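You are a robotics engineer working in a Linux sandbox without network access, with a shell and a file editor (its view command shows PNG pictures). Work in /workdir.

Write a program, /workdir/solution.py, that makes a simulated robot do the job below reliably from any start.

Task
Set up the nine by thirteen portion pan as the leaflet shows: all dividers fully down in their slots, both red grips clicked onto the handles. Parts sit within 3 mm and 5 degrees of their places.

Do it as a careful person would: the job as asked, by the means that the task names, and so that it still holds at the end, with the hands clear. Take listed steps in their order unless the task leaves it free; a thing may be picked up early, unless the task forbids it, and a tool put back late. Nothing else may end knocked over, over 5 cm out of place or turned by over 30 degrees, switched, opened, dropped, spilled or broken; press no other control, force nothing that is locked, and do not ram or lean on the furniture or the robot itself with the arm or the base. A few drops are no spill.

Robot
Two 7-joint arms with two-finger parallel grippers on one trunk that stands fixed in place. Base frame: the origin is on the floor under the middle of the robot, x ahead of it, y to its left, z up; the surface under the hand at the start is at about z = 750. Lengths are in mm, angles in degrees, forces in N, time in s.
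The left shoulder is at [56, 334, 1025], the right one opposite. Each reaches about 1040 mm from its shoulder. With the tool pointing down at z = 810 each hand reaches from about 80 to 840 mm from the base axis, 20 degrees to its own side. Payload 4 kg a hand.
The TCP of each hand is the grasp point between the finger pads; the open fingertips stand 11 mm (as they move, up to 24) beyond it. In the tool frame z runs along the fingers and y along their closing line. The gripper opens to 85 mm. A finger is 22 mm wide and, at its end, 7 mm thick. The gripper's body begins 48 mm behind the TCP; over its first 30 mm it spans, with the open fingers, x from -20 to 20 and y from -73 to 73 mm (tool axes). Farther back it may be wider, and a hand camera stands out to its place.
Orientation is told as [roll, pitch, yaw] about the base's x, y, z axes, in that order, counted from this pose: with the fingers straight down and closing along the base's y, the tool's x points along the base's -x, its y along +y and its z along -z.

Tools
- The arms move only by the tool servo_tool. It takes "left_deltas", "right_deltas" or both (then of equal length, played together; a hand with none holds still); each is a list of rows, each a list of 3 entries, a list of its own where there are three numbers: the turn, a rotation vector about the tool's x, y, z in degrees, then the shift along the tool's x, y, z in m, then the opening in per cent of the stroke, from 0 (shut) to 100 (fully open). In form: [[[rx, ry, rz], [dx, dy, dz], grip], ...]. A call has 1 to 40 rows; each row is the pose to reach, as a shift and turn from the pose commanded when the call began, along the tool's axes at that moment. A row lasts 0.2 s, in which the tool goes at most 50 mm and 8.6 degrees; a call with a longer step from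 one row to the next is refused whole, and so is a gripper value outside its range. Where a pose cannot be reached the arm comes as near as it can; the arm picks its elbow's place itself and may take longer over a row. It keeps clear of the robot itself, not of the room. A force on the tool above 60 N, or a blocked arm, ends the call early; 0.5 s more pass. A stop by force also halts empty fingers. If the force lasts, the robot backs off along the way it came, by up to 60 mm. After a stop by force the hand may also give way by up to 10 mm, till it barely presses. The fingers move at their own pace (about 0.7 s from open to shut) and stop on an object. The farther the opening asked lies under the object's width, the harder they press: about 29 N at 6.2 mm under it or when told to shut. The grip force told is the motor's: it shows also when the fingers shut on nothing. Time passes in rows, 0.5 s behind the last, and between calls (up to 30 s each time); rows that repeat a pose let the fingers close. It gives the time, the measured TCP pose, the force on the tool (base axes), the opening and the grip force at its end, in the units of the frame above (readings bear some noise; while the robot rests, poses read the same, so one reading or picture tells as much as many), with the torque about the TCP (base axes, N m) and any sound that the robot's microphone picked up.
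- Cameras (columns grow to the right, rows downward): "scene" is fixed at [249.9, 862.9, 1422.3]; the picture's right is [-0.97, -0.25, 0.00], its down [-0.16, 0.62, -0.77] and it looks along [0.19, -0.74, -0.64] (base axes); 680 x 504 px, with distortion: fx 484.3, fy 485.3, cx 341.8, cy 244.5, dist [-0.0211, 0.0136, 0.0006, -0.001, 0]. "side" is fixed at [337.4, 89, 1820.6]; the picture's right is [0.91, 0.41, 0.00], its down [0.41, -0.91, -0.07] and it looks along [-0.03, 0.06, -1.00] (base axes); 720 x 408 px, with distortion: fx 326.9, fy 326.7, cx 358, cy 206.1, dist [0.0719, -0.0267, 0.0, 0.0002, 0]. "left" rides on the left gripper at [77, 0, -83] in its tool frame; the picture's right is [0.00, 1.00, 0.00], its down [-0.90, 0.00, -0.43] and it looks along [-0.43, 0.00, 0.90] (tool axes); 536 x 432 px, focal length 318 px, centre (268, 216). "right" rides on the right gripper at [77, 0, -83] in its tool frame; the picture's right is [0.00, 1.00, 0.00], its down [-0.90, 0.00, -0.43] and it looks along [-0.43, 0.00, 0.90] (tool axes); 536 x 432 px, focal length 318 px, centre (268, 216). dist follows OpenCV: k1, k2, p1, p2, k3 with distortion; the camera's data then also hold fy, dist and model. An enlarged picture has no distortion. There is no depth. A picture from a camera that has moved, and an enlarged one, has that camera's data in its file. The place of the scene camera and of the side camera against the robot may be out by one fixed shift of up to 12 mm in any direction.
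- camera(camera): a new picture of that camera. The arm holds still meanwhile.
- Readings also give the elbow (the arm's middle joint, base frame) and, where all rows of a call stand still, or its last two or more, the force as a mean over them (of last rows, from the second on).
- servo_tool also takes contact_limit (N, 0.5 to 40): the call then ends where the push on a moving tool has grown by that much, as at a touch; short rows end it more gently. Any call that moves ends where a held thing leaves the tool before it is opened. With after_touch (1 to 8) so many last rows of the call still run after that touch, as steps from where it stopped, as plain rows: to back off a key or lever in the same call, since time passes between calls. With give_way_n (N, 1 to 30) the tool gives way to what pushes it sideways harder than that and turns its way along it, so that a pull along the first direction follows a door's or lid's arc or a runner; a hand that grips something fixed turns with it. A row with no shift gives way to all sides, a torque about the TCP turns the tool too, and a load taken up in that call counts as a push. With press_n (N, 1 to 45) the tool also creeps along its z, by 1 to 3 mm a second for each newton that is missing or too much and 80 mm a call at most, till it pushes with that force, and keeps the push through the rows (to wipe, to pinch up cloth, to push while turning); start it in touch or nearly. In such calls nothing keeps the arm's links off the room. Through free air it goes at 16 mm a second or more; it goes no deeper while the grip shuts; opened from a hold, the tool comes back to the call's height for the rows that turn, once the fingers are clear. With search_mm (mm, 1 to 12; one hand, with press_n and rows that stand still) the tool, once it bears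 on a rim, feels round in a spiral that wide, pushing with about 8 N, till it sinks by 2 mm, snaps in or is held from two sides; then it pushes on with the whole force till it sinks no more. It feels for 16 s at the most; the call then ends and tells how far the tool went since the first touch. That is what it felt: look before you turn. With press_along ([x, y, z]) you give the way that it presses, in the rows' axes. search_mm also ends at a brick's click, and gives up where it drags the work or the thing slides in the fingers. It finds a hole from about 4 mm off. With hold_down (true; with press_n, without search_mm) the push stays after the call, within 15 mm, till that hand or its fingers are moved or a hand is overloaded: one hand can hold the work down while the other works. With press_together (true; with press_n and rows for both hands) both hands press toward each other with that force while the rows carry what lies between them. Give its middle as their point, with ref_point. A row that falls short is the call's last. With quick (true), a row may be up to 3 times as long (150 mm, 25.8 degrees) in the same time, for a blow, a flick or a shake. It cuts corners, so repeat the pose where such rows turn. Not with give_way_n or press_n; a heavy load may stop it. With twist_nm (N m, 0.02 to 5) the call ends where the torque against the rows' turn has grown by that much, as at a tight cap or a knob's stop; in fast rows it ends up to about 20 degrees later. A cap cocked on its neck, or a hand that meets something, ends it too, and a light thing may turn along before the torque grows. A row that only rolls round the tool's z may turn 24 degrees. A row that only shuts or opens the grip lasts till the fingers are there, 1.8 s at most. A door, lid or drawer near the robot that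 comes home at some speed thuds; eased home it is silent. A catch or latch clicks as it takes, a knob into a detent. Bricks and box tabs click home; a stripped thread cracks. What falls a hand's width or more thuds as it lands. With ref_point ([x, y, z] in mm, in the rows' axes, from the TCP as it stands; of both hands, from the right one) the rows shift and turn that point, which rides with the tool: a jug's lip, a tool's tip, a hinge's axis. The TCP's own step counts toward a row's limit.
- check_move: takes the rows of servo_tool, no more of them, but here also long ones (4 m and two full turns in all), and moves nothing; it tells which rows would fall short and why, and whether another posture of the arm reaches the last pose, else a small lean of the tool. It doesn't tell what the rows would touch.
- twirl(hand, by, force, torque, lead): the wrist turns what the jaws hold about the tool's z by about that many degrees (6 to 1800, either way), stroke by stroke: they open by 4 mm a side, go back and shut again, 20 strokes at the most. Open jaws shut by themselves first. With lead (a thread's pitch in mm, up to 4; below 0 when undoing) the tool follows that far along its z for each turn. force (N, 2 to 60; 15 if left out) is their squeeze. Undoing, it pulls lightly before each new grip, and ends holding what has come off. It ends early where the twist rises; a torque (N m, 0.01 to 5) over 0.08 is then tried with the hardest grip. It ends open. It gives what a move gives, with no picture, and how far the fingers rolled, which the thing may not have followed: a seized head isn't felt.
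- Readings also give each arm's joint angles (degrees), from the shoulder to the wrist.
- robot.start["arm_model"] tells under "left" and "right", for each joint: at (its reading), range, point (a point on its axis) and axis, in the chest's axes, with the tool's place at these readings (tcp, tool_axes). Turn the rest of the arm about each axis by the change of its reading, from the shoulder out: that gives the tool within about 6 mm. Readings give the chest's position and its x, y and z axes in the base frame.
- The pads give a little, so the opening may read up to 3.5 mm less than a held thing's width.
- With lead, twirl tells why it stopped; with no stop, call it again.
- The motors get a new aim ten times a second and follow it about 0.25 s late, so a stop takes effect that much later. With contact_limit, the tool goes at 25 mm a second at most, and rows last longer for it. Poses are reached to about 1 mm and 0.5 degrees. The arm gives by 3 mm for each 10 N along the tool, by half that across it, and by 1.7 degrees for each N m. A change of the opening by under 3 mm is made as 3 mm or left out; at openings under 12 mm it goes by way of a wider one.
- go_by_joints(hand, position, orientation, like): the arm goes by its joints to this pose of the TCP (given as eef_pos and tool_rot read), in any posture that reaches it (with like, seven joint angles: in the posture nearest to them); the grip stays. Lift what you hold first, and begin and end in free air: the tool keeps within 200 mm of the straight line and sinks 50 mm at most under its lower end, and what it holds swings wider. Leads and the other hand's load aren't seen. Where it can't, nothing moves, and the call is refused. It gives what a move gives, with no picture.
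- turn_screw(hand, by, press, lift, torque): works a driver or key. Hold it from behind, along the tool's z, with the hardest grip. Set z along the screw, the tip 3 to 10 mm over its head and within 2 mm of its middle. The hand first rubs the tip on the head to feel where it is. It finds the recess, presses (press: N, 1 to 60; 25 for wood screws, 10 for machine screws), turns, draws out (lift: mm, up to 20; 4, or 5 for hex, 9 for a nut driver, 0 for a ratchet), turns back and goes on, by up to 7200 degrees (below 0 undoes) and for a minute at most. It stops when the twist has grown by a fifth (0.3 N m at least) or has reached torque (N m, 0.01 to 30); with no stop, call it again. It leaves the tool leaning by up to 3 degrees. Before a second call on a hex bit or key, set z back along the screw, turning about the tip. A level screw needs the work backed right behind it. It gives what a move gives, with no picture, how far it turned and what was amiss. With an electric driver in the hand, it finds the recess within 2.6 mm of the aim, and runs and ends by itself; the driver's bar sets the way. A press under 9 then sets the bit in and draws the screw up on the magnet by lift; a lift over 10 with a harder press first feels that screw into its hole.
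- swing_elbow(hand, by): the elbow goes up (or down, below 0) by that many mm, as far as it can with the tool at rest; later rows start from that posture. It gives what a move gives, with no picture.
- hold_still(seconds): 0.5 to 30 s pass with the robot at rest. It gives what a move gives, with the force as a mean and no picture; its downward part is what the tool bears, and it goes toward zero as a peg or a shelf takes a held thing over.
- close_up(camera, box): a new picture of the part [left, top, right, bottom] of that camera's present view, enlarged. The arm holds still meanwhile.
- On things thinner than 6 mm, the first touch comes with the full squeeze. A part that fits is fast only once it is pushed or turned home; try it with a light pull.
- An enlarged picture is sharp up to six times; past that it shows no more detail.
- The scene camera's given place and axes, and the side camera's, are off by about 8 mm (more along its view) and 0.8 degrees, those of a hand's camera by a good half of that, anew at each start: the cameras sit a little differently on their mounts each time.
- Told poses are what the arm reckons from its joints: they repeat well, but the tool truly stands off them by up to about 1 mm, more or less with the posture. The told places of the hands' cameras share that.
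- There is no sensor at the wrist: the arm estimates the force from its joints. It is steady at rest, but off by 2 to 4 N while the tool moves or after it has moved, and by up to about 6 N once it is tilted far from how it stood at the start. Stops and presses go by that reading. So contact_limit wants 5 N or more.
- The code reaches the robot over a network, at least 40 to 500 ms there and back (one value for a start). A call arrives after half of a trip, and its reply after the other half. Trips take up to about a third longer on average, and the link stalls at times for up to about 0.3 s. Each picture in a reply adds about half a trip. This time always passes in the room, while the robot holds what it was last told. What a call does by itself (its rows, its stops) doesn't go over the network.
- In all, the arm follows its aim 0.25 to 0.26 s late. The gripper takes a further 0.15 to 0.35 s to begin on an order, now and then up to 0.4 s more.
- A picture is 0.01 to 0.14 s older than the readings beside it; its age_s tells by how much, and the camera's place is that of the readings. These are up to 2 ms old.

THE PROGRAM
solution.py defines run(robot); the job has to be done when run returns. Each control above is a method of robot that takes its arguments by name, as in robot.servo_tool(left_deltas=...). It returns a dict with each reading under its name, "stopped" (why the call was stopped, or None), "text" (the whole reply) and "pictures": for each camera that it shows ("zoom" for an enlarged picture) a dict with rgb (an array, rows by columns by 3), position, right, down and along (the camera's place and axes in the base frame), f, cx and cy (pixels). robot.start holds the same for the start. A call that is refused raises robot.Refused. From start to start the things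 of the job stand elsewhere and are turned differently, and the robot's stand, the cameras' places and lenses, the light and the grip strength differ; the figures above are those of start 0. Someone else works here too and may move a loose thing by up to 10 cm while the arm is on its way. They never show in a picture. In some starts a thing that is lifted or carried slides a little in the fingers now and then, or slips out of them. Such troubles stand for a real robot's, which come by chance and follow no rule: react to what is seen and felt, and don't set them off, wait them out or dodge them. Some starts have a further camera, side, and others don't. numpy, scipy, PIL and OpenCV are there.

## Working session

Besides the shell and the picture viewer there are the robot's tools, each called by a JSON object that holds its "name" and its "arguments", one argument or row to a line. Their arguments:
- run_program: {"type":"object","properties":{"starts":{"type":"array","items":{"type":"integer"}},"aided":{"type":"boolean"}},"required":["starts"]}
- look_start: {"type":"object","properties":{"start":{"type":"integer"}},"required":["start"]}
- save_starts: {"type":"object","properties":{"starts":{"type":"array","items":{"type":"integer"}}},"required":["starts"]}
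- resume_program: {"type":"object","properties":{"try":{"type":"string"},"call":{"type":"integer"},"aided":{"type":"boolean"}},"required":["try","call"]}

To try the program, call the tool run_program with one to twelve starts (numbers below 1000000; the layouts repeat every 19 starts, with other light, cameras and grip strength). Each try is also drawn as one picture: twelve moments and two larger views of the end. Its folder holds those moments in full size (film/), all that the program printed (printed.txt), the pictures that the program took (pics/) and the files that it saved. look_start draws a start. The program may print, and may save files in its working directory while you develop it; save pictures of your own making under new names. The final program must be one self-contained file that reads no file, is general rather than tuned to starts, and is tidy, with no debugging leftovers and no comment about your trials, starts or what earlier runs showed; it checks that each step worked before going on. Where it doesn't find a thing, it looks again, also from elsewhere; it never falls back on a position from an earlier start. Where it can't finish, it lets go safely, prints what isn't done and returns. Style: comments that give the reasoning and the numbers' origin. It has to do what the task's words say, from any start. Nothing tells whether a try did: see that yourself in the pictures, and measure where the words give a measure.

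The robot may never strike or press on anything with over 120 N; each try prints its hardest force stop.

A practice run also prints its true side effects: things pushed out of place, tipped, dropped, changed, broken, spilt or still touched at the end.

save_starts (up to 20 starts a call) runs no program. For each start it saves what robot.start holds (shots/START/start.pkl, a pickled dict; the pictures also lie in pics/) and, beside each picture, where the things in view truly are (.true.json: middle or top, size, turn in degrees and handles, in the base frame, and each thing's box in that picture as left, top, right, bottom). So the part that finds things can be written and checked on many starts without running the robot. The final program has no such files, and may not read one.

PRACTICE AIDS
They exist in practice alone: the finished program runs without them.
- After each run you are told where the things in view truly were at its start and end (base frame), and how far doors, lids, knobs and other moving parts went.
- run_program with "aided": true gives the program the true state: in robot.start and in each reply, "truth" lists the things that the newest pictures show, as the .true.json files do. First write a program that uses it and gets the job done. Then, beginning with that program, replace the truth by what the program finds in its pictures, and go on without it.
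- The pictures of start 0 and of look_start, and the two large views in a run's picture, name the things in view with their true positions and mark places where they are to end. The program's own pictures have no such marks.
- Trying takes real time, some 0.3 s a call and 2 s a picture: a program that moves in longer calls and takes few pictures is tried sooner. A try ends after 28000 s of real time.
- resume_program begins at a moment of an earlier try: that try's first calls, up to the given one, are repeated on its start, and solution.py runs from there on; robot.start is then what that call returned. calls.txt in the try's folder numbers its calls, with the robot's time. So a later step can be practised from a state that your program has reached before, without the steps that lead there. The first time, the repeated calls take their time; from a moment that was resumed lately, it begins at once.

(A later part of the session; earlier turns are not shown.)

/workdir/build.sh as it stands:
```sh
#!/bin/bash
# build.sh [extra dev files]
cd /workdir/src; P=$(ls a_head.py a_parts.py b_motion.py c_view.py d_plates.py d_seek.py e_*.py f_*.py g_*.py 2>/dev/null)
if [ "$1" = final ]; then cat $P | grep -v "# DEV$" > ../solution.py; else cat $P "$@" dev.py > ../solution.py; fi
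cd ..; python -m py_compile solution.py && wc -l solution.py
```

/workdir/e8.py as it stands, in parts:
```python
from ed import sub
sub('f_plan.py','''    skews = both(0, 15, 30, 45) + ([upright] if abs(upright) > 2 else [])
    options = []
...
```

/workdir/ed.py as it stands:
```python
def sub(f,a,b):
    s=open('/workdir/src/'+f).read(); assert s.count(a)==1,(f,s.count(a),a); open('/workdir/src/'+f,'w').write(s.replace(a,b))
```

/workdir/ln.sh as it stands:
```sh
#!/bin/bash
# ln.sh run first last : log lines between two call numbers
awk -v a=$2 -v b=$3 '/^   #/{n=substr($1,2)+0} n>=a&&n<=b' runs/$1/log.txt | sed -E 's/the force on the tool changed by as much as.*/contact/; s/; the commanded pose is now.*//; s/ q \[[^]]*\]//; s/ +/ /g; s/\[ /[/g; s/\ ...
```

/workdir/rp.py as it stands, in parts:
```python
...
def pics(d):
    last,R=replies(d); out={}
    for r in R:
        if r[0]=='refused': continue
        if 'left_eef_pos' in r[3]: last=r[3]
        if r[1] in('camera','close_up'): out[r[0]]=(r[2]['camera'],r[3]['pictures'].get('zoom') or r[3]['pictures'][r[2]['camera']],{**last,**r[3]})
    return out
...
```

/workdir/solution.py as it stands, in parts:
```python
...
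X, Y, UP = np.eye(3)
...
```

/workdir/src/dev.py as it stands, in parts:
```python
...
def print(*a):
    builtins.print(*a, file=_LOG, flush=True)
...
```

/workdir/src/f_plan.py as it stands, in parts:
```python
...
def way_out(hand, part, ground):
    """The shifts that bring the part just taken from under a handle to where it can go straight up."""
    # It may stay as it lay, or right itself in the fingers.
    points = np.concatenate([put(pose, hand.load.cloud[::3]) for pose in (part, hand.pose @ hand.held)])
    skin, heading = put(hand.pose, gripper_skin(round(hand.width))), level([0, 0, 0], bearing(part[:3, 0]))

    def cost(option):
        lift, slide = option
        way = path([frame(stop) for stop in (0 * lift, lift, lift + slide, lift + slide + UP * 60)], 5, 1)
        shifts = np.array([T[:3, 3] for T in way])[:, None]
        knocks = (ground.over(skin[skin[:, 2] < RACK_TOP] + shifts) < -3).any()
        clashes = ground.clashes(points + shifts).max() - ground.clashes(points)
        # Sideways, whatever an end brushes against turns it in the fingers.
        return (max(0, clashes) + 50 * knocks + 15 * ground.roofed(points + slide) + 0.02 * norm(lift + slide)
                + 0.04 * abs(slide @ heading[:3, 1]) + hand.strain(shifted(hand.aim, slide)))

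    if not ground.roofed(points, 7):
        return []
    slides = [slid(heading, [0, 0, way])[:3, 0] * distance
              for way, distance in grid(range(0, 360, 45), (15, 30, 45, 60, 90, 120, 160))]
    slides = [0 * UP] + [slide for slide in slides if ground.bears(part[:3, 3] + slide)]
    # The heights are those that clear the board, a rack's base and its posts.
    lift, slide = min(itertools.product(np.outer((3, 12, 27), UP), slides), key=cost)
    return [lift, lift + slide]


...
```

{"name": "run_program", "arguments": {
  "starts": [166,172,173,174,175,176,177,178],
  "aided": true
}}

```text
start 166: the program ran to its end; ended at 1453 s after 640 calls; force stops 0; side effects: none; picture: runs/033_start166/film.png
truly, at the start (base frame, mm): portion pan middle [595.0, 194.0, 789.0], turned -90.0 degrees; long divider middle [543.0, 527.0, 793.0], turned 0.0 degrees; long divider middle [543.0, 487.0, 793.0], turned 0.0 degrees; long divider middle [543.0, 447.0, 793.0], turned 0.0 degrees; short divider middle [490.0, -57.0, 793.0], turned 0.0 degrees; short divider middle [490.0, -87.0, 793.0], turned 0.0 degrees; short divider middle [490.0, -117.0, 793.0], turned 0.0 degrees; short divider middle [490.0, -147.0, 793.0], turned 0.0 degrees; short divider middle [490.0, -177.0, 793.0], turned 0.0 degrees; short divider middle [491.0, -207.0, 793.0], turned 0.0 degrees; silicone grip middle [410.0, 256.0, 771.0], turned 0.0 degrees; silicone grip middle [394.0, 8.0, 771.0], turned 121.0 degrees; long divider holder middle [543.0, 487.0, 773.0], turned -90.0 degrees; short divider holder middle [490.0, -132.0, 773.0], turned -90.0 degrees; beech pastry board middle [546.0, 172.0, 756.0], turned -90.0 degrees
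truly, at the end (base frame, mm): portion pan middle [596.0, 194.0, 789.0], turned -89.0 degrees; long divider middle [539.0, 193.0, 789.0], turned -90.0 degrees; long divider middle [597.0, 194.0, 789.0], turned -89.0 degrees; long divider middle [653.0, 194.0, 789.0], turned -90.0 degrees; short divider middle [596.0, 311.0, 789.0], turned 0.0 degrees; short divider middle [596.0, 264.0, 789.0], turned 0.0 degrees; short divider middle [596.0, 217.0, 789.0], turned 1.0 degrees; short divider middle [597.0, 170.0, 789.0], turned 1.0 degrees; short divider middle [597.0, 123.0, 789.0], turned 1.0 degrees; short divider middle [597.0, 76.0, 789.0], turned 1.0 degrees; silicone grip middle [594.0, 394.0, 812.0], turned 90.0 degrees; silicone grip middle [598.0, -6.0, 812.0], turned 91.0 degrees; long divider holder middle [543.0, 485.0, 773.0], turned -89.0 degrees; plastic measure middle [610.0, -584.0, 753.0], turned 178.0 degrees
a long divider slipped out of the left hand; trying again
a short divider slipped out of the left hand; trying again
a short divider slipped out of the right hand; trying again
a short divider slipped out of the right hand; trying again
a grip slipped out of the right hand; trying again
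the grip is no longer where it was; trying again
All nine dividers are down in their slots and both grips have clicked on.

start 172: the program ran to its end; ended at 1553 s after 735 calls; force stops 0; side effects: none; picture: runs/033_start172/film.png
truly, at the start (base frame, mm): portion pan middle [604.0, 19.0, 789.0], turned -90.0 degrees; long divider middle [555.0, 352.0, 793.0], turned 0.0 degrees; long divider middle [554.0, 312.0, 793.0], turned 0.0 degrees; long divider middle [554.0, 272.0, 793.0], turned 0.0 degrees; short divider middle [496.0, -231.0, 793.0], turned 0.0 degrees; short divider middle [496.0, -261.0, 793.0], turned 0.0 degrees; short divider middle [496.0, -291.0, 793.0], turned 0.0 degrees; short divider middle [496.0, -321.0, 793.0], turned 0.0 degrees; short divider middle [496.0, -351.0, 793.0], turned 0.0 degrees; short divider middle [496.0, -381.0, 793.0], turned 0.0 degrees; silicone grip middle [386.0, 35.0, 771.0], turned 167.0 degrees; silicone grip middle [419.0, -88.0, 771.0], turned 0.0 degrees; short divider holder middle [496.0, -306.0, 773.0], turned -90.0 degrees; beech pastry board middle [554.0, -3.0, 756.0], turned -90.0 degrees; long divider holder middle [554.0, 312.0, 773.0], turned -90.0 degrees; pan leaflet middle [874.0, -47.0, 883.0], turned -92.0 degrees
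truly, at the end (base frame, mm): portion pan middle [605.0, 19.0, 789.0], turned -90.0 degrees; long divider middle [548.0, 19.0, 789.0], turned -90.0 degrees; long divider middle [605.0, 19.0, 789.0], turned 90.0 degrees; long divider middle [662.0, 19.0, 789.0], turned -90.0 degrees; short divider middle [605.0, 137.0, 789.0], turned 0.0 degrees; short divider middle [605.0, 90.0, 789.0], turned 0.0 degrees; short divider middle [605.0, 43.0, 789.0], turned 0.0 degrees; short divider middle [605.0, -5.0, 789.0], turned 0.0 degrees; short divider middle [605.0, -52.0, 789.0], turned 0.0 degrees; short divider middle [605.0, -99.0, 789.0], turned 0.0 degrees; silicone grip middle [605.0, 219.0, 812.0], turned 90.0 degrees; silicone grip middle [605.0, -181.0, 812.0], turned -90.0 degrees; plastic measure middle [610.0, -684.0, 753.0], turned 178.0 degrees; short divider holder middle [496.0, -308.0, 773.0], turned -90.0 degrees; long divider holder middle [555.0, 311.0, 773.0], turned -90.0 degrees
a long divider slipped out of the left hand; trying again
a long divider slipped out of the left hand; trying again
a long divider slipped out of the left hand; trying again
a short divider slipped out of the right hand; trying again
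a short divider slipped out of the right hand; trying again
a short divider slipped out of the right hand; trying again
a short divider slipped out of the right hand; trying again
a grip slipped out of the left hand; trying again
a grip slipped out of the left hand; trying again
All nine dividers are down in their slots and both grips have clicked on.

start 173: the program ran to its end; ended at 1258 s after 580 calls; force stops 0; side effects: none; picture: runs/033_start173/film.png
truly, at the start (base frame, mm): portion pan middle [492.0, 10.0, 789.0], turned -90.0 degrees; long divider middle [443.0, 343.0, 793.0], turned 0.0 degrees; long divider middle [443.0, 303.0, 793.0], turned 0.0 degrees; long divider middle [443.0, 263.0, 793.0], turned 0.0 degrees; short divider middle [384.0, -240.0, 793.0], turned 0.0 degrees; short divider middle [383.0, -270.0, 793.0], turned 0.0 degrees; short divider middle [383.0, -300.0, 793.0], turned 0.0 degrees; short divider middle [383.0, -330.0, 793.0], turned 0.0 degrees; short divider middle [383.0, -360.0, 793.0], turned 0.0 degrees; short divider middle [383.0, -390.0, 793.0], turned 0.0 degrees; silicone grip middle [288.0, 75.0, 771.0], turned 24.0 degrees; silicone grip middle [295.0, -31.0, 771.0], turned -100.0 degrees; beech pastry board middle [442.0, -12.0, 756.0], turned -90.0 degrees; long divider holder middle [443.0, 303.0, 773.0], turned -90.0 degrees; pan leaflet middle [747.0, -22.0, 883.0], turned -90.0 degrees; short divider holder middle [383.0, -315.0, 773.0], turned -90.0 degrees
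truly, at the end (base frame, mm): portion pan middle [493.0, 10.0, 789.0], turned -90.0 degrees; long divider middle [436.0, 10.0, 789.0], turned -90.0 degrees; long divider middle [493.0, 10.0, 789.0], turned -90.0 degrees; long divider middle [550.0, 10.0, 789.0], turned -90.0 degrees; short divider middle [493.0, 128.0, 789.0], turned 0.0 degrees; short divider middle [493.0, 81.0, 789.0], turned 0.0 degrees; short divider middle [493.0, 34.0, 789.0], turned 0.0 degrees; short divider middle [493.0, -13.0, 789.0], turned 0.0 degrees; short divider middle [493.0, -61.0, 789.0], turned 0.0 degrees; short divider middle [493.0, -108.0, 789.0], turned 0.0 degrees; silicone grip middle [493.0, 210.0, 812.0], turned -90.0 degrees; silicone grip middle [492.0, -190.0, 812.0], turned -90.0 degrees; plastic measure middle [510.0, -734.0, 753.0], turned 178.0 degrees; short divider holder middle [384.0, -315.0, 773.0], turned -90.0 degrees; long divider holder middle [443.0, 303.0, 773.0], turned -90.0 degrees; plastic measure middle [690.0, -710.0, 752.0], turned 10.0 degrees
a long divider slipped out of the left hand; trying again
a short divider slipped out of the right hand; trying again
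a short divider slipped out of the right hand; trying again
a grip slipped out of the left hand; trying again
All nine dividers are down in their slots and both grips have clicked on.

start 174: the program ran to its end; ended at 1487 s after 592 calls; force stops 0; side effects: none; picture: runs/033_start174/film.png
truly, at the start (base frame, mm): portion pan middle [450.0, 94.0, 789.0], turned -90.0 degrees; long divider middle [400.0, 427.0, 793.0], turned 0.0 degrees; long divider middle [400.0, 387.0, 793.0], turned 0.0 degrees; long divider middle [400.0, 347.0, 793.0], turned 0.0 degrees; short divider middle [342.0, -156.0, 793.0], turned 0.0 degrees; short divider middle [342.0, -186.0, 793.0], turned 0.0 degrees; short divider middle [342.0, -216.0, 793.0], turned 0.0 degrees; short divider middle [342.0, -246.0, 793.0], turned 0.0 degrees; short divider middle [342.0, -276.0, 793.0], turned 0.0 degrees; short divider middle [343.0, -306.0, 793.0], turned 0.0 degrees; silicone grip middle [240.0, 180.0, 771.0], turned 140.0 degrees; silicone grip middle [253.0, 5.0, 771.0], turned 137.0 degrees; short divider holder middle [342.0, -231.0, 773.0], turned -90.0 degrees; long divider holder middle [400.0, 387.0, 773.0], turned -90.0 degrees; pan leaflet middle [744.0, 179.0, 883.0], turned -85.0 degrees; beech pastry board middle [400.0, 72.0, 756.0], turned -90.0 degrees
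truly, at the end (base frame, mm): portion pan middle [451.0, 94.0, 789.0], turned -90.0 degrees; long divider middle [394.0, 94.0, 789.0], turned -90.0 degrees; long divider middle [451.0, 94.0, 789.0], turned -90.0 degrees; long divider middle [509.0, 94.0, 789.0], turned -90.0 degrees; short divider middle [451.0, 212.0, 789.0], turned 0.0 degrees; short divider middle [451.0, 165.0, 789.0], turned 0.0 degrees; short divider middle [451.0, 118.0, 789.0], turned 0.0 degrees; short divider middle [451.0, 71.0, 789.0], turned -180.0 degrees; short divider middle [452.0, 23.0, 789.0], turned 0.0 degrees; short divider middle [452.0, -24.0, 789.0], turned 0.0 degrees; silicone grip middle [450.0, 294.0, 812.0], turned 90.0 degrees; silicone grip middle [452.0, -106.0, 812.0], turned 90.0 degrees; plastic measure middle [460.0, -584.0, 753.0], turned 178.0 degrees; long divider holder middle [400.0, 388.0, 773.0], turned -90.0 degrees; plastic measure middle [640.0, -560.0, 752.0], turned 10.0 degrees; plastic measure middle [620.0, -692.0, 753.0], turned -5.0 degrees
a long divider slipped out of the left hand; trying again
a short divider slipped out of the right hand; trying again
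a short divider slipped out of the right hand; trying again
a grip slipped out of the right hand; trying again
All nine dividers are down in their slots and both grips have clicked on.

start 175: the program ran to its end; ended at 1389 s after 652 calls; force stops 0; side effects: none; picture: runs/033_start175/film.png
truly, at the start (base frame, mm): portion pan middle [599.0, -41.0, 789.0], turned -90.0 degrees; long divider middle [549.0, 292.0, 793.0], turned 0.0 degrees; long divider middle [549.0, 252.0, 793.0], turned 0.0 degrees; long divider middle [549.0, 212.0, 793.0], turned 0.0 degrees; short divider middle [491.0, -291.0, 793.0], turned 0.0 degrees; short divider middle [491.0, -321.0, 793.0], turned 0.0 degrees; short divider middle [491.0, -351.0, 793.0], turned 0.0 degrees; short divider middle [491.0, -381.0, 793.0], turned 0.0 degrees; short divider middle [491.0, -411.0, 793.0], turned 0.0 degrees; short divider middle [491.0, -441.0, 793.0], turned 0.0 degrees; silicone grip middle [397.0, 99.0, 771.0], turned -16.0 degrees; silicone grip middle [448.0, -135.0, 771.0], turned 13.0 degrees; short divider holder middle [491.0, -366.0, 773.0], turned -90.0 degrees; beech pastry board middle [549.0, -63.0, 756.0], turned -90.0 degrees; long divider holder middle [549.0, 252.0, 773.0], turned -90.0 degrees
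truly, at the end (base frame, mm): portion pan middle [600.0, -41.0, 789.0], turned -90.0 degrees; long divider middle [543.0, -41.0, 789.0], turned -90.0 degrees; long divider middle [601.0, -41.0, 789.0], turned -90.0 degrees; long divider middle [658.0, -41.0, 789.0], turned -90.0 degrees; short divider middle [601.0, 77.0, 789.0], turned 0.0 degrees; short divider middle [601.0, 30.0, 789.0], turned 0.0 degrees; short divider middle [601.0, -17.0, 789.0], turned 0.0 degrees; short divider middle [601.0, -64.0, 789.0], turned 0.0 degrees; short divider middle [601.0, -111.0, 789.0], turned 0.0 degrees; short divider middle [601.0, -158.0, 789.0], turned -180.0 degrees; silicone grip middle [600.0, 159.0, 812.0], turned -90.0 degrees; silicone grip middle [601.0, -241.0, 812.0], turned 90.0 degrees; short divider holder middle [491.0, -366.0, 773.0], turned -90.0 degrees; plastic measure middle [610.0, -734.0, 753.0], turned 178.0 degrees
a long divider slipped out of the left hand; trying again
the long divider is not where it was in the fingers; trying again
a short divider slipped out of the right hand; trying again
a short divider slipped out of the right hand; trying again
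a grip slipped out of the left hand; trying again
All nine dividers are down in their slots and both grips have clicked on.

start 176: the program ran to its end; ended at 1487 s after 613 calls; force stops 0; side effects: none; picture: runs/033_start176/film.png
truly, at the start (base frame, mm): portion pan middle [498.0, 203.0, 789.0], turned -89.0 degrees; long divider middle [444.0, 535.0, 793.0], turned 1.0 degrees; long divider middle [444.0, 495.0, 793.0], turned 1.0 degrees; long divider middle [445.0, 455.0, 793.0], turned 1.0 degrees; short divider middle [394.0, -49.0, 793.0], turned 1.0 degrees; short divider middle [394.0, -79.0, 793.0], turned 1.0 degrees; short divider middle [394.0, -109.0, 793.0], turned 1.0 degrees; short divider middle [395.0, -139.0, 793.0], turned 1.0 degrees; short divider middle [395.0, -169.0, 793.0], turned 1.0 degrees; short divider middle [396.0, -199.0, 793.0], turned 1.0 degrees; silicone grip middle [317.0, 246.0, 771.0], turned -44.0 degrees; silicone grip middle [302.0, 56.0, 771.0], turned -176.0 degrees; long divider holder middle [444.0, 495.0, 773.0], turned -89.0 degrees; short divider holder middle [395.0, -124.0, 773.0], turned -89.0 degrees; beech pastry board middle [449.0, 180.0, 756.0], turned -89.0 degrees; pan leaflet middle [773.0, 181.0, 883.0], turned -96.0 degrees
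truly, at the end (base frame, mm): portion pan middle [499.0, 202.0, 789.0], turned -89.0 degrees; long divider middle [441.0, 202.0, 789.0], turned -89.0 degrees; long divider middle [498.0, 202.0, 789.0], turned -89.0 degrees; long divider middle [556.0, 203.0, 789.0], turned -89.0 degrees; short divider middle [497.0, 321.0, 789.0], turned 1.0 degrees; short divider middle [498.0, 273.0, 789.0], turned 1.0 degrees; short divider middle [498.0, 226.0, 789.0], turned 1.0 degrees; short divider middle [499.0, 178.0, 789.0], turned 1.0 degrees; short divider middle [499.0, 131.0, 789.0], turned 1.0 degrees; short divider middle [501.0, 85.0, 789.0], turned -179.0 degrees; silicone grip middle [496.0, 402.0, 812.0], turned -89.0 degrees; silicone grip middle [501.0, 2.0, 812.0], turned -89.0 degrees; long divider holder middle [444.0, 495.0, 773.0], turned -89.0 degrees; plastic measure middle [510.0, -534.0, 753.0], turned 178.0 degrees; plastic measure middle [670.0, -642.0, 753.0], turned -5.0 degrees; plastic measure middle [690.0, -510.0, 752.0], turned 10.0 degrees
a long divider slipped out of the left hand; trying again
a short divider slipped out of the left hand; trying again
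a short divider slipped out of the right hand; trying again
a short divider slipped out of the right hand; trying again
the grip is no longer where it was; trying again
a grip slipped out of the left hand; trying again
All nine dividers are down in their slots and both grips have clicked on.

start 177: the program ran to its end; ended at 1176 s after 581 calls; force stops 0; side effects: none; picture: runs/033_start177/film.png
truly, at the start (base frame, mm): portion pan middle [595.0, 34.0, 789.0], turned -90.0 degrees; long divider middle [547.0, 367.0, 793.0], turned 0.0 degrees; long divider middle [547.0, 327.0, 793.0], turned 0.0 degrees; long divider middle [547.0, 287.0, 793.0], turned 0.0 degrees; short divider middle [486.0, -215.0, 793.0], turned 0.0 degrees; short divider middle [485.0, -245.0, 793.0], turned 0.0 degrees; short divider middle [485.0, -275.0, 793.0], turned 0.0 degrees; short divider middle [485.0, -305.0, 793.0], turned 0.0 degrees; short divider middle [485.0, -335.0, 793.0], turned 0.0 degrees; short divider middle [485.0, -365.0, 793.0], turned 0.0 degrees; silicone grip middle [386.0, 134.0, 771.0], turned 17.0 degrees; silicone grip middle [418.0, -19.0, 771.0], turned -59.0 degrees; short divider holder middle [485.0, -290.0, 773.0], turned -90.0 degrees; beech pastry board middle [545.0, 12.0, 756.0], turned -90.0 degrees; long divider holder middle [547.0, 327.0, 773.0], turned -90.0 degrees; plastic measure middle [610.0, -684.0, 753.0], turned 178.0 degrees
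truly, at the end (base frame, mm): portion pan middle [597.0, 34.0, 789.0], turned -90.0 degrees; long divider middle [539.0, 34.0, 789.0], turned -90.0 degrees; long divider middle [597.0, 34.0, 789.0], turned -90.0 degrees; long divider middle [654.0, 34.0, 789.0], turned -90.0 degrees; short divider middle [597.0, 152.0, 789.0], turned 0.0 degrees; short divider middle [598.0, 105.0, 789.0], turned 0.0 degrees; short divider middle [597.0, 57.0, 789.0], turned 0.0 degrees; short divider middle [597.0, 10.0, 789.0], turned 0.0 degrees; short divider middle [596.0, -37.0, 789.0], turned 0.0 degrees; short divider middle [596.0, -84.0, 789.0], turned 0.0 degrees; silicone grip middle [598.0, 234.0, 812.0], turned 90.0 degrees; silicone grip middle [596.0, -166.0, 812.0], turned -90.0 degrees; plastic measure middle [610.0, -684.0, 753.0], turned 178.0 degrees; long divider holder middle [547.0, 327.0, 773.0], turned -90.0 degrees; short divider holder middle [485.0, -290.0, 773.0], turned -90.0 degrees
a long divider slipped out of the left hand; trying again
a short divider slipped out of the right hand; trying again
a short divider slipped out of the right hand; trying again
a grip slipped out of the right hand; trying again
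All nine dividers are down in their slots and both grips have clicked on.

start 178: the program ran to its end; ended at 1596 s after 724 calls; force stops 0; side effects: none; picture: runs/033_start178/film.png
truly, at the start (base frame, mm): portion pan middle [498.0, 48.0, 789.0], turned -89.0 degrees; long divider middle [443.0, 380.0, 793.0], turned 1.0 degrees; long divider middle [444.0, 340.0, 793.0], turned 1.0 degrees; long divider middle [444.0, 300.0, 793.0], turned 1.0 degrees; short divider middle [393.0, -204.0, 793.0], turned 1.0 degrees; short divider middle [393.0, -234.0, 793.0], turned 1.0 degrees; short divider middle [393.0, -264.0, 793.0], turned 1.0 degrees; short divider middle [394.0, -294.0, 793.0], turned 1.0 degrees; short divider middle [394.0, -324.0, 793.0], turned 1.0 degrees; short divider middle [395.0, -354.0, 793.0], turned 1.0 degrees; silicone grip middle [275.0, 124.0, 771.0], turned 1.0 degrees; silicone grip middle [294.0, -141.0, 771.0], turned -128.0 degrees; beech pastry board middle [448.0, 25.0, 756.0], turned -89.0 degrees; long divider holder middle [444.0, 340.0, 773.0], turned -89.0 degrees; short divider holder middle [394.0, -279.0, 773.0], turned -89.0 degrees; pan leaflet middle [787.0, 37.0, 883.0], turned -92.0 degrees
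truly, at the end (base frame, mm): portion pan middle [499.0, 47.0, 789.0], turned -89.0 degrees; long divider middle [442.0, 46.0, 789.0], turned -89.0 degrees; long divider middle [499.0, 47.0, 789.0], turned -89.0 degrees; long divider middle [556.0, 48.0, 789.0], turned -89.0 degrees; short divider middle [497.0, 165.0, 789.0], turned 1.0 degrees; short divider middle [498.0, 118.0, 789.0], turned 1.0 degrees; short divider middle [499.0, 71.0, 789.0], turned 1.0 degrees; short divider middle [499.0, 24.0, 789.0], turned 1.0 degrees; short divider middle [500.0, -23.0, 789.0], turned 1.0 degrees; short divider middle [501.0, -70.0, 789.0], turned 1.0 degrees; silicone grip middle [495.0, 247.0, 812.0], turned 91.0 degrees; silicone grip middle [502.0, -153.0, 812.0], turned -89.0 degrees; plastic measure middle [510.0, -684.0, 753.0], turned 178.0 degrees; long divider holder middle [445.0, 374.0, 773.0], turned -93.0 degrees; plastic measure middle [690.0, -660.0, 752.0], turned 10.0 degrees; plastic measure middle [670.0, -792.0, 753.0], turned -5.0 degrees
a long divider slipped out of the left hand; trying again
a short divider slipped out of the right hand; trying again
a short divider slipped out of the right hand; trying again
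a grip slipped out of the right hand; trying again
All nine dividers are down in their slots and both grips have clicked on.
```

```bash
cd /workdir && ./key.sh 033_start178 | cut -c1-200 | head -40; cat key.sh
```

```text
#79 FORCED DROP row 0 of 17
#80 a long slipped out of the left hand !!
#100 SEEN long [-56.8 215.8 4.6] x [1. -0. -0.] z [-0. -1. -0.2] 0.79 err [0 -1 0] tilt 100
#100 DRAG left [-24.7 27.6 -4.9] 0 [-90.7 -15.4 0.]
#127 SEEN long [-90.4 210. 1.] x [-1. 0. -0.] z [-0. -1. 0.] 0.77 err [1 -1 0] tilt 90
#127 DRAG left [-0.2 -28. 0.2] 0 [-41.5 -14.6 0.]
#155 SEEN long [-124.9 196.8 0.2] x [1. -0. -0.] z [-0. -1. 0.] 0.77 err [0 -1 -1] tilt 90
#155 DRAG left [-0. 28. 0.] 0 [-4. -0.6 0.]
#182 SEEN long [-128.3 196. 0.3] x [-1. 0. 0.] z [-0. -1. 0.] 0.79 err [0 -1 -1] tilt 90
#184 PICK long right [369.2 242.3 762.3] {roll 90 along 12 lean 25 depth 2 skew 0}
#190 WAY OUT [array([0. 0. 27.]) array([1.2 60.  27.])]
#199 HELD [-0.3 -0.7 -0.2] [0.2 0.3 0.] 0.78 err [1 -1 0] tilt 90
#223 SEEN long [0.8 1.3 55.2] x [1. -0.2 -0.] z [-0.2 -1. 0.] 0.84 err [0 0 0] tilt 90
#227 PICK long left [499.1 47.7 817.2] {roll 0 along 0 lean 5 depth 25 skew -30}
#283 CAUGHT [44.8 26.4] 0.0 [0. 0.]
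#298 CAUGHT [44.6 25.] 0.7 [1.2 0.]
#409 FORCED DROP row 8 of 14
#410 a short slipped out of the right hand !!
#430 SEEN short [-33.9 -49.3 53.4] x [1. 0. -0.] z [-0. 1. 0.] 0.87 err [0 0 0] tilt 90
#430 PICK short right [465.3 -3.4 815.4] {roll 90 along 0 lean 12 depth 11 skew 0}
#446 HELD [-0.7 -0. -0.8] [-0.5 0.1 -0.6] 0.69 err [0 -1 0] tilt 31
#446 PASS left {roll 0 along 36 lean 0 depth 25 skew 0}
#488 FORCED DROP row 1 of 13
#489 a short slipped out of the right hand !!
#509 SEEN short [-87.1 -246.4 22.9] x [-1. -0. 0.] z [-0. 1. 0.] 0.82 err [0 0 0] tilt 90
#509 PICK short right [414.9 -201.1 784.9] {roll -90 along 0 lean -12 depth 11 skew 0}
#527 HELD [-1.2 0.2 -0.2] [0.1 -0.3 -0.7] 0.62 err [0 0 0] tilt 46
#527 PASS left {roll 0 along 36 lean 0 depth 25 skew 0}
#648 SEEN grip [-207.3 -184.4 9.8] x [-0.8 0.6 0.] z [0. 0. 1.] 0.82 err [0 -1 1] tilt 0
#648 PICK grip right [294.4 -141.5 771.8] {roll 0 along 0 lean 0 depth 16.5 skew 0}
#654 FORCED DROP row 4 of 10
#655 a grip slipped out of the right hand !!
#667 SEEN grip [-51.3 -196.5 60.7] x [1. -0.1 -0.] z [0. -0. 1.] 0.8 err [0 0 1] tilt 0
#667 PICK grip right [450.2 -151. 822.7] {roll 0 along 0 lean 0 depth 16.5 skew 0}
#679 clicks 1 -2.316859526161352
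#686 CHECK [0.5 0.6 -1.2] [-0. 0.1 0.3] 0.73 err [0 0 -1] tilt 0
#697 SEEN grip [-222.7 78.1 8.4] x [0. -1. 0.] z [0. 0. 1.] 0.86 err [1 -1 -1] tilt 0
#697 PICK grip left [275.7 123. 770.4] {roll 0 along 0 lean 0 depth 16.5 skew 0}
#710 clicks 0 3.5433679295706497
#716 clicks 1 -1.1413789147267153
#!/bin/bash
# key.sh run [from] [to]: key lines, each with the last call number before it
awk '/^   #/{n=$1} /^(WAY OUT \[a|CHECK|SEEN|PICK|DRAG|HELD|PASS|FORCED|CAUGHT|Trace|Stopped|clicks)|again|Error/{print n, $0}' runs/$1/log.txt | sed -E "s/ divider//; s/'//g; s/; trying again/ !!/; s/ +/ /g; s/\[ /[/g; s/ \]/]/g; s/: / /g; s/,//g" | grep -v -E "PICK (long|short) .* 79[23].[0-9]?\] .roll 0" | sed -n "${2:-1},${3:-200}p" | cut -c1-130
```

```bash
cd /workdir && python - <<'EOF'
from rp import *
import numpy as np
P=pics('033_start178')
last=None
for n in sorted(P):
    t=P[n][2].get('truth') or []
    for x in t:
        if 'long divider holder' in x['name']:
            c=np.round(x['centre'])
            if last is None or abs(c-last).max()>1: print(n,c,x.get('yaw'))
            last=c
EOF
./ln.sh 033_start178 178 202 140
```

```text
6 [444. 340. 773.] -89.0
193 [445. 375. 773.] -93.0
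 #178 454s l [272.6 268. 1052.8] [-15 -11 29] F [2 2 1] w 85.1 
 #179 camera left 
 #180 460s l [419.7 600.4 1060.1] [0 0 180] F [1 1 1] w 85.1 
 #181 464s l [393.1 329.2 1055.8] [-5 -14 -90] F [2 1 0] w 85.1 
 #182 camera left 
SEEN long divider [-128.3 196. 0.3] x [-1. 0. 0.] z [-0. -1. 0.] 0.79 err [0 -1 -1] tilt 90
 #183 482s r [436.3 17.4 1034. ] [0 26 180] F [1 -2 0] w 85.1 
 #184 camera right 
pan moved [0. -0.2] 0.63
PICK long divider right [369.2 242.3 762.3] {'roll': 90, 'along': 12, 'lean': 25, 'depth': 2, 'skew': 0}
 #185 485s r [334. 242.8 835.2] [0 25 179] F [1 0 -1] w 56.3 
 #186 camera right 
last look [-0.1 -0.1 0.3] 0.82 [0.8]
 #187 487s r [351.3 242.5 800.4] [0 25 180] F [2 -1 -1] w 56.3 
 #188 490s r [358.3 242.3 784.3] [0 25 180] F [1 0 1] w 56.0 cl7 ["stopped in row 12 (right hand): contact
 #189 492s r [359.5 244.1 784.5] [0 25 180] F [-4 -4 11] w 54.9 {'press_n': 10} 
 #190 495s r [359.5 243.4 786.1] [0 25 180] F [-1 -4 10] w 45.9 {'press_n': 10} 
WAY OUT [array([0., 0., 27.]), array([1.2, 60. , 27. ])]
 #191 502s r [362.3 302. 859.7] [0 25 180] F [4 0 0] w 45.9 cl20 
 #192 504s l [410. 325.2 1106.3] [-10 4 -62] F [1 2 1] w 85.1 
 #193 camera left 
 #194 509s l [427.6 390. 1088. ] [19 -8 -179] F [2 1 1] w 85.1 
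 #195 camera left 
 #196 511s l [397.8 327.1 1108.2] [7 2 151] F [1 2 0] w 85.1 
 #197 camera left 
 #198 515s l [410.1 275.7 1107.1] [10 4 62] F [1 -2 -1] w 85.1 
 #199 camera left 
HELD [-0.3 -0.7 -0.2] [0.2 0.3 0. ] 0.78 err [1 -1 0] tilt 90
 #200 522s l [420.1 600.7 1061.4] [0 0 -180] F [3 0 1] w 85.1 
 #201 525s r [488.8 48.5 860.3] [0 25 166] F [1 -1 -3] w 45.9 
 #202 526s r [488.8 50. 867.5] [0 25 166] F [1 -2 -1] w 45.9 
```

```bash
cd /workdir && python - <<'EOF'
from ed import sub
sub('f_plan.py','''    # The heights are those that clear the board, a rack's base and its posts.
    lift, slide = min(itertools.product(np.outer((3, 12, 27), UP), slides), key=cost)''','''    # The heights clear the board, a rack's base, and its posts (22), the last one midway to the handles' wire (43).
    lift, slide = min(itertools.product(np.outer((3, 12, 32), UP), slides), key=cost)''')
EOF
./build.sh final && python lint.py; awk 'length>120' solution.py; grep -n -i -E "DEV|truth|start [0-9]|trial|pickle|open\(" solution.py; sed -n 1,60p solution.py; cp solution.py old/final_034.py
```

```text
2294 solution.py
['                print(f"{trouble}; trying again")', '                    print(f"{trouble}; trying again")', '            print(f"a {kind.name} looks raised; trying again")', '                print(trouble)', '        print("All nine dividers are down in their slots and both grips have clicked on.")', '        print(f"Stopped, as {trouble}. Not in place: {\', \'.join(missing)}.")']
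"""Sets up the portion pan as its leaflet shows: three long dividers, six short ones, two red grips.

The slots leave about a millimetre of play, less than the cameras' told places are off. So the hand
cameras are first calibrated on the pan's rim, and while one hand lowers a divider the other one
watches it. Each divider is then felt to be down at both ends; each grip has to be heard to click and
seen on its handle. A part that slips or is moved is sought in the pictures and taken from where it lies.

Lengths are in mm, angles in degrees, forces in N; poses are 4 x 4 matrices in the base frame.
The weights in the costs only rank choices; what must not happen is ruled out by separate limits.
"""
import copy
import functools
import itertools

import cv2
import numpy as np
from scipy import ndimage
from scipy.optimize import least_squares
from scipy.spatial import ConvexHull, cKDTree
from scipy.spatial.transform import Rotation

X, Y, UP = np.eye(3)


class Trouble(Exception):
    """A step did not work out."""


class Dropped(Trouble):
    """The fingers have lost what they held."""

    def __init__(self, message, hand):
        super().__init__(message)
        self.hand = hand


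# ---------------------------------------------------------------- geometry

def turn(vector):
    """Rotation matrix of a rotation vector in degrees."""
    return cv2.Rodrigues(np.radians(np.asarray(vector, float)))[0]


def turn_vector(R):
    return Rotation.from_matrix(R).as_rotvec(degrees=True)


def frame(p=(0, 0, 0), R=np.eye(3)):
    T = np.eye(4)
    T[:3, :3], T[:3, 3] = R, p
    return T


def level(p, yaw):
    """Pose of a thing that stands level, turned by yaw."""
    return frame(p, turn(UP * yaw))


def inv(T):
    return frame(-T[:3, :3].T @ T[:3, 3], T[:3, :3].T)
```

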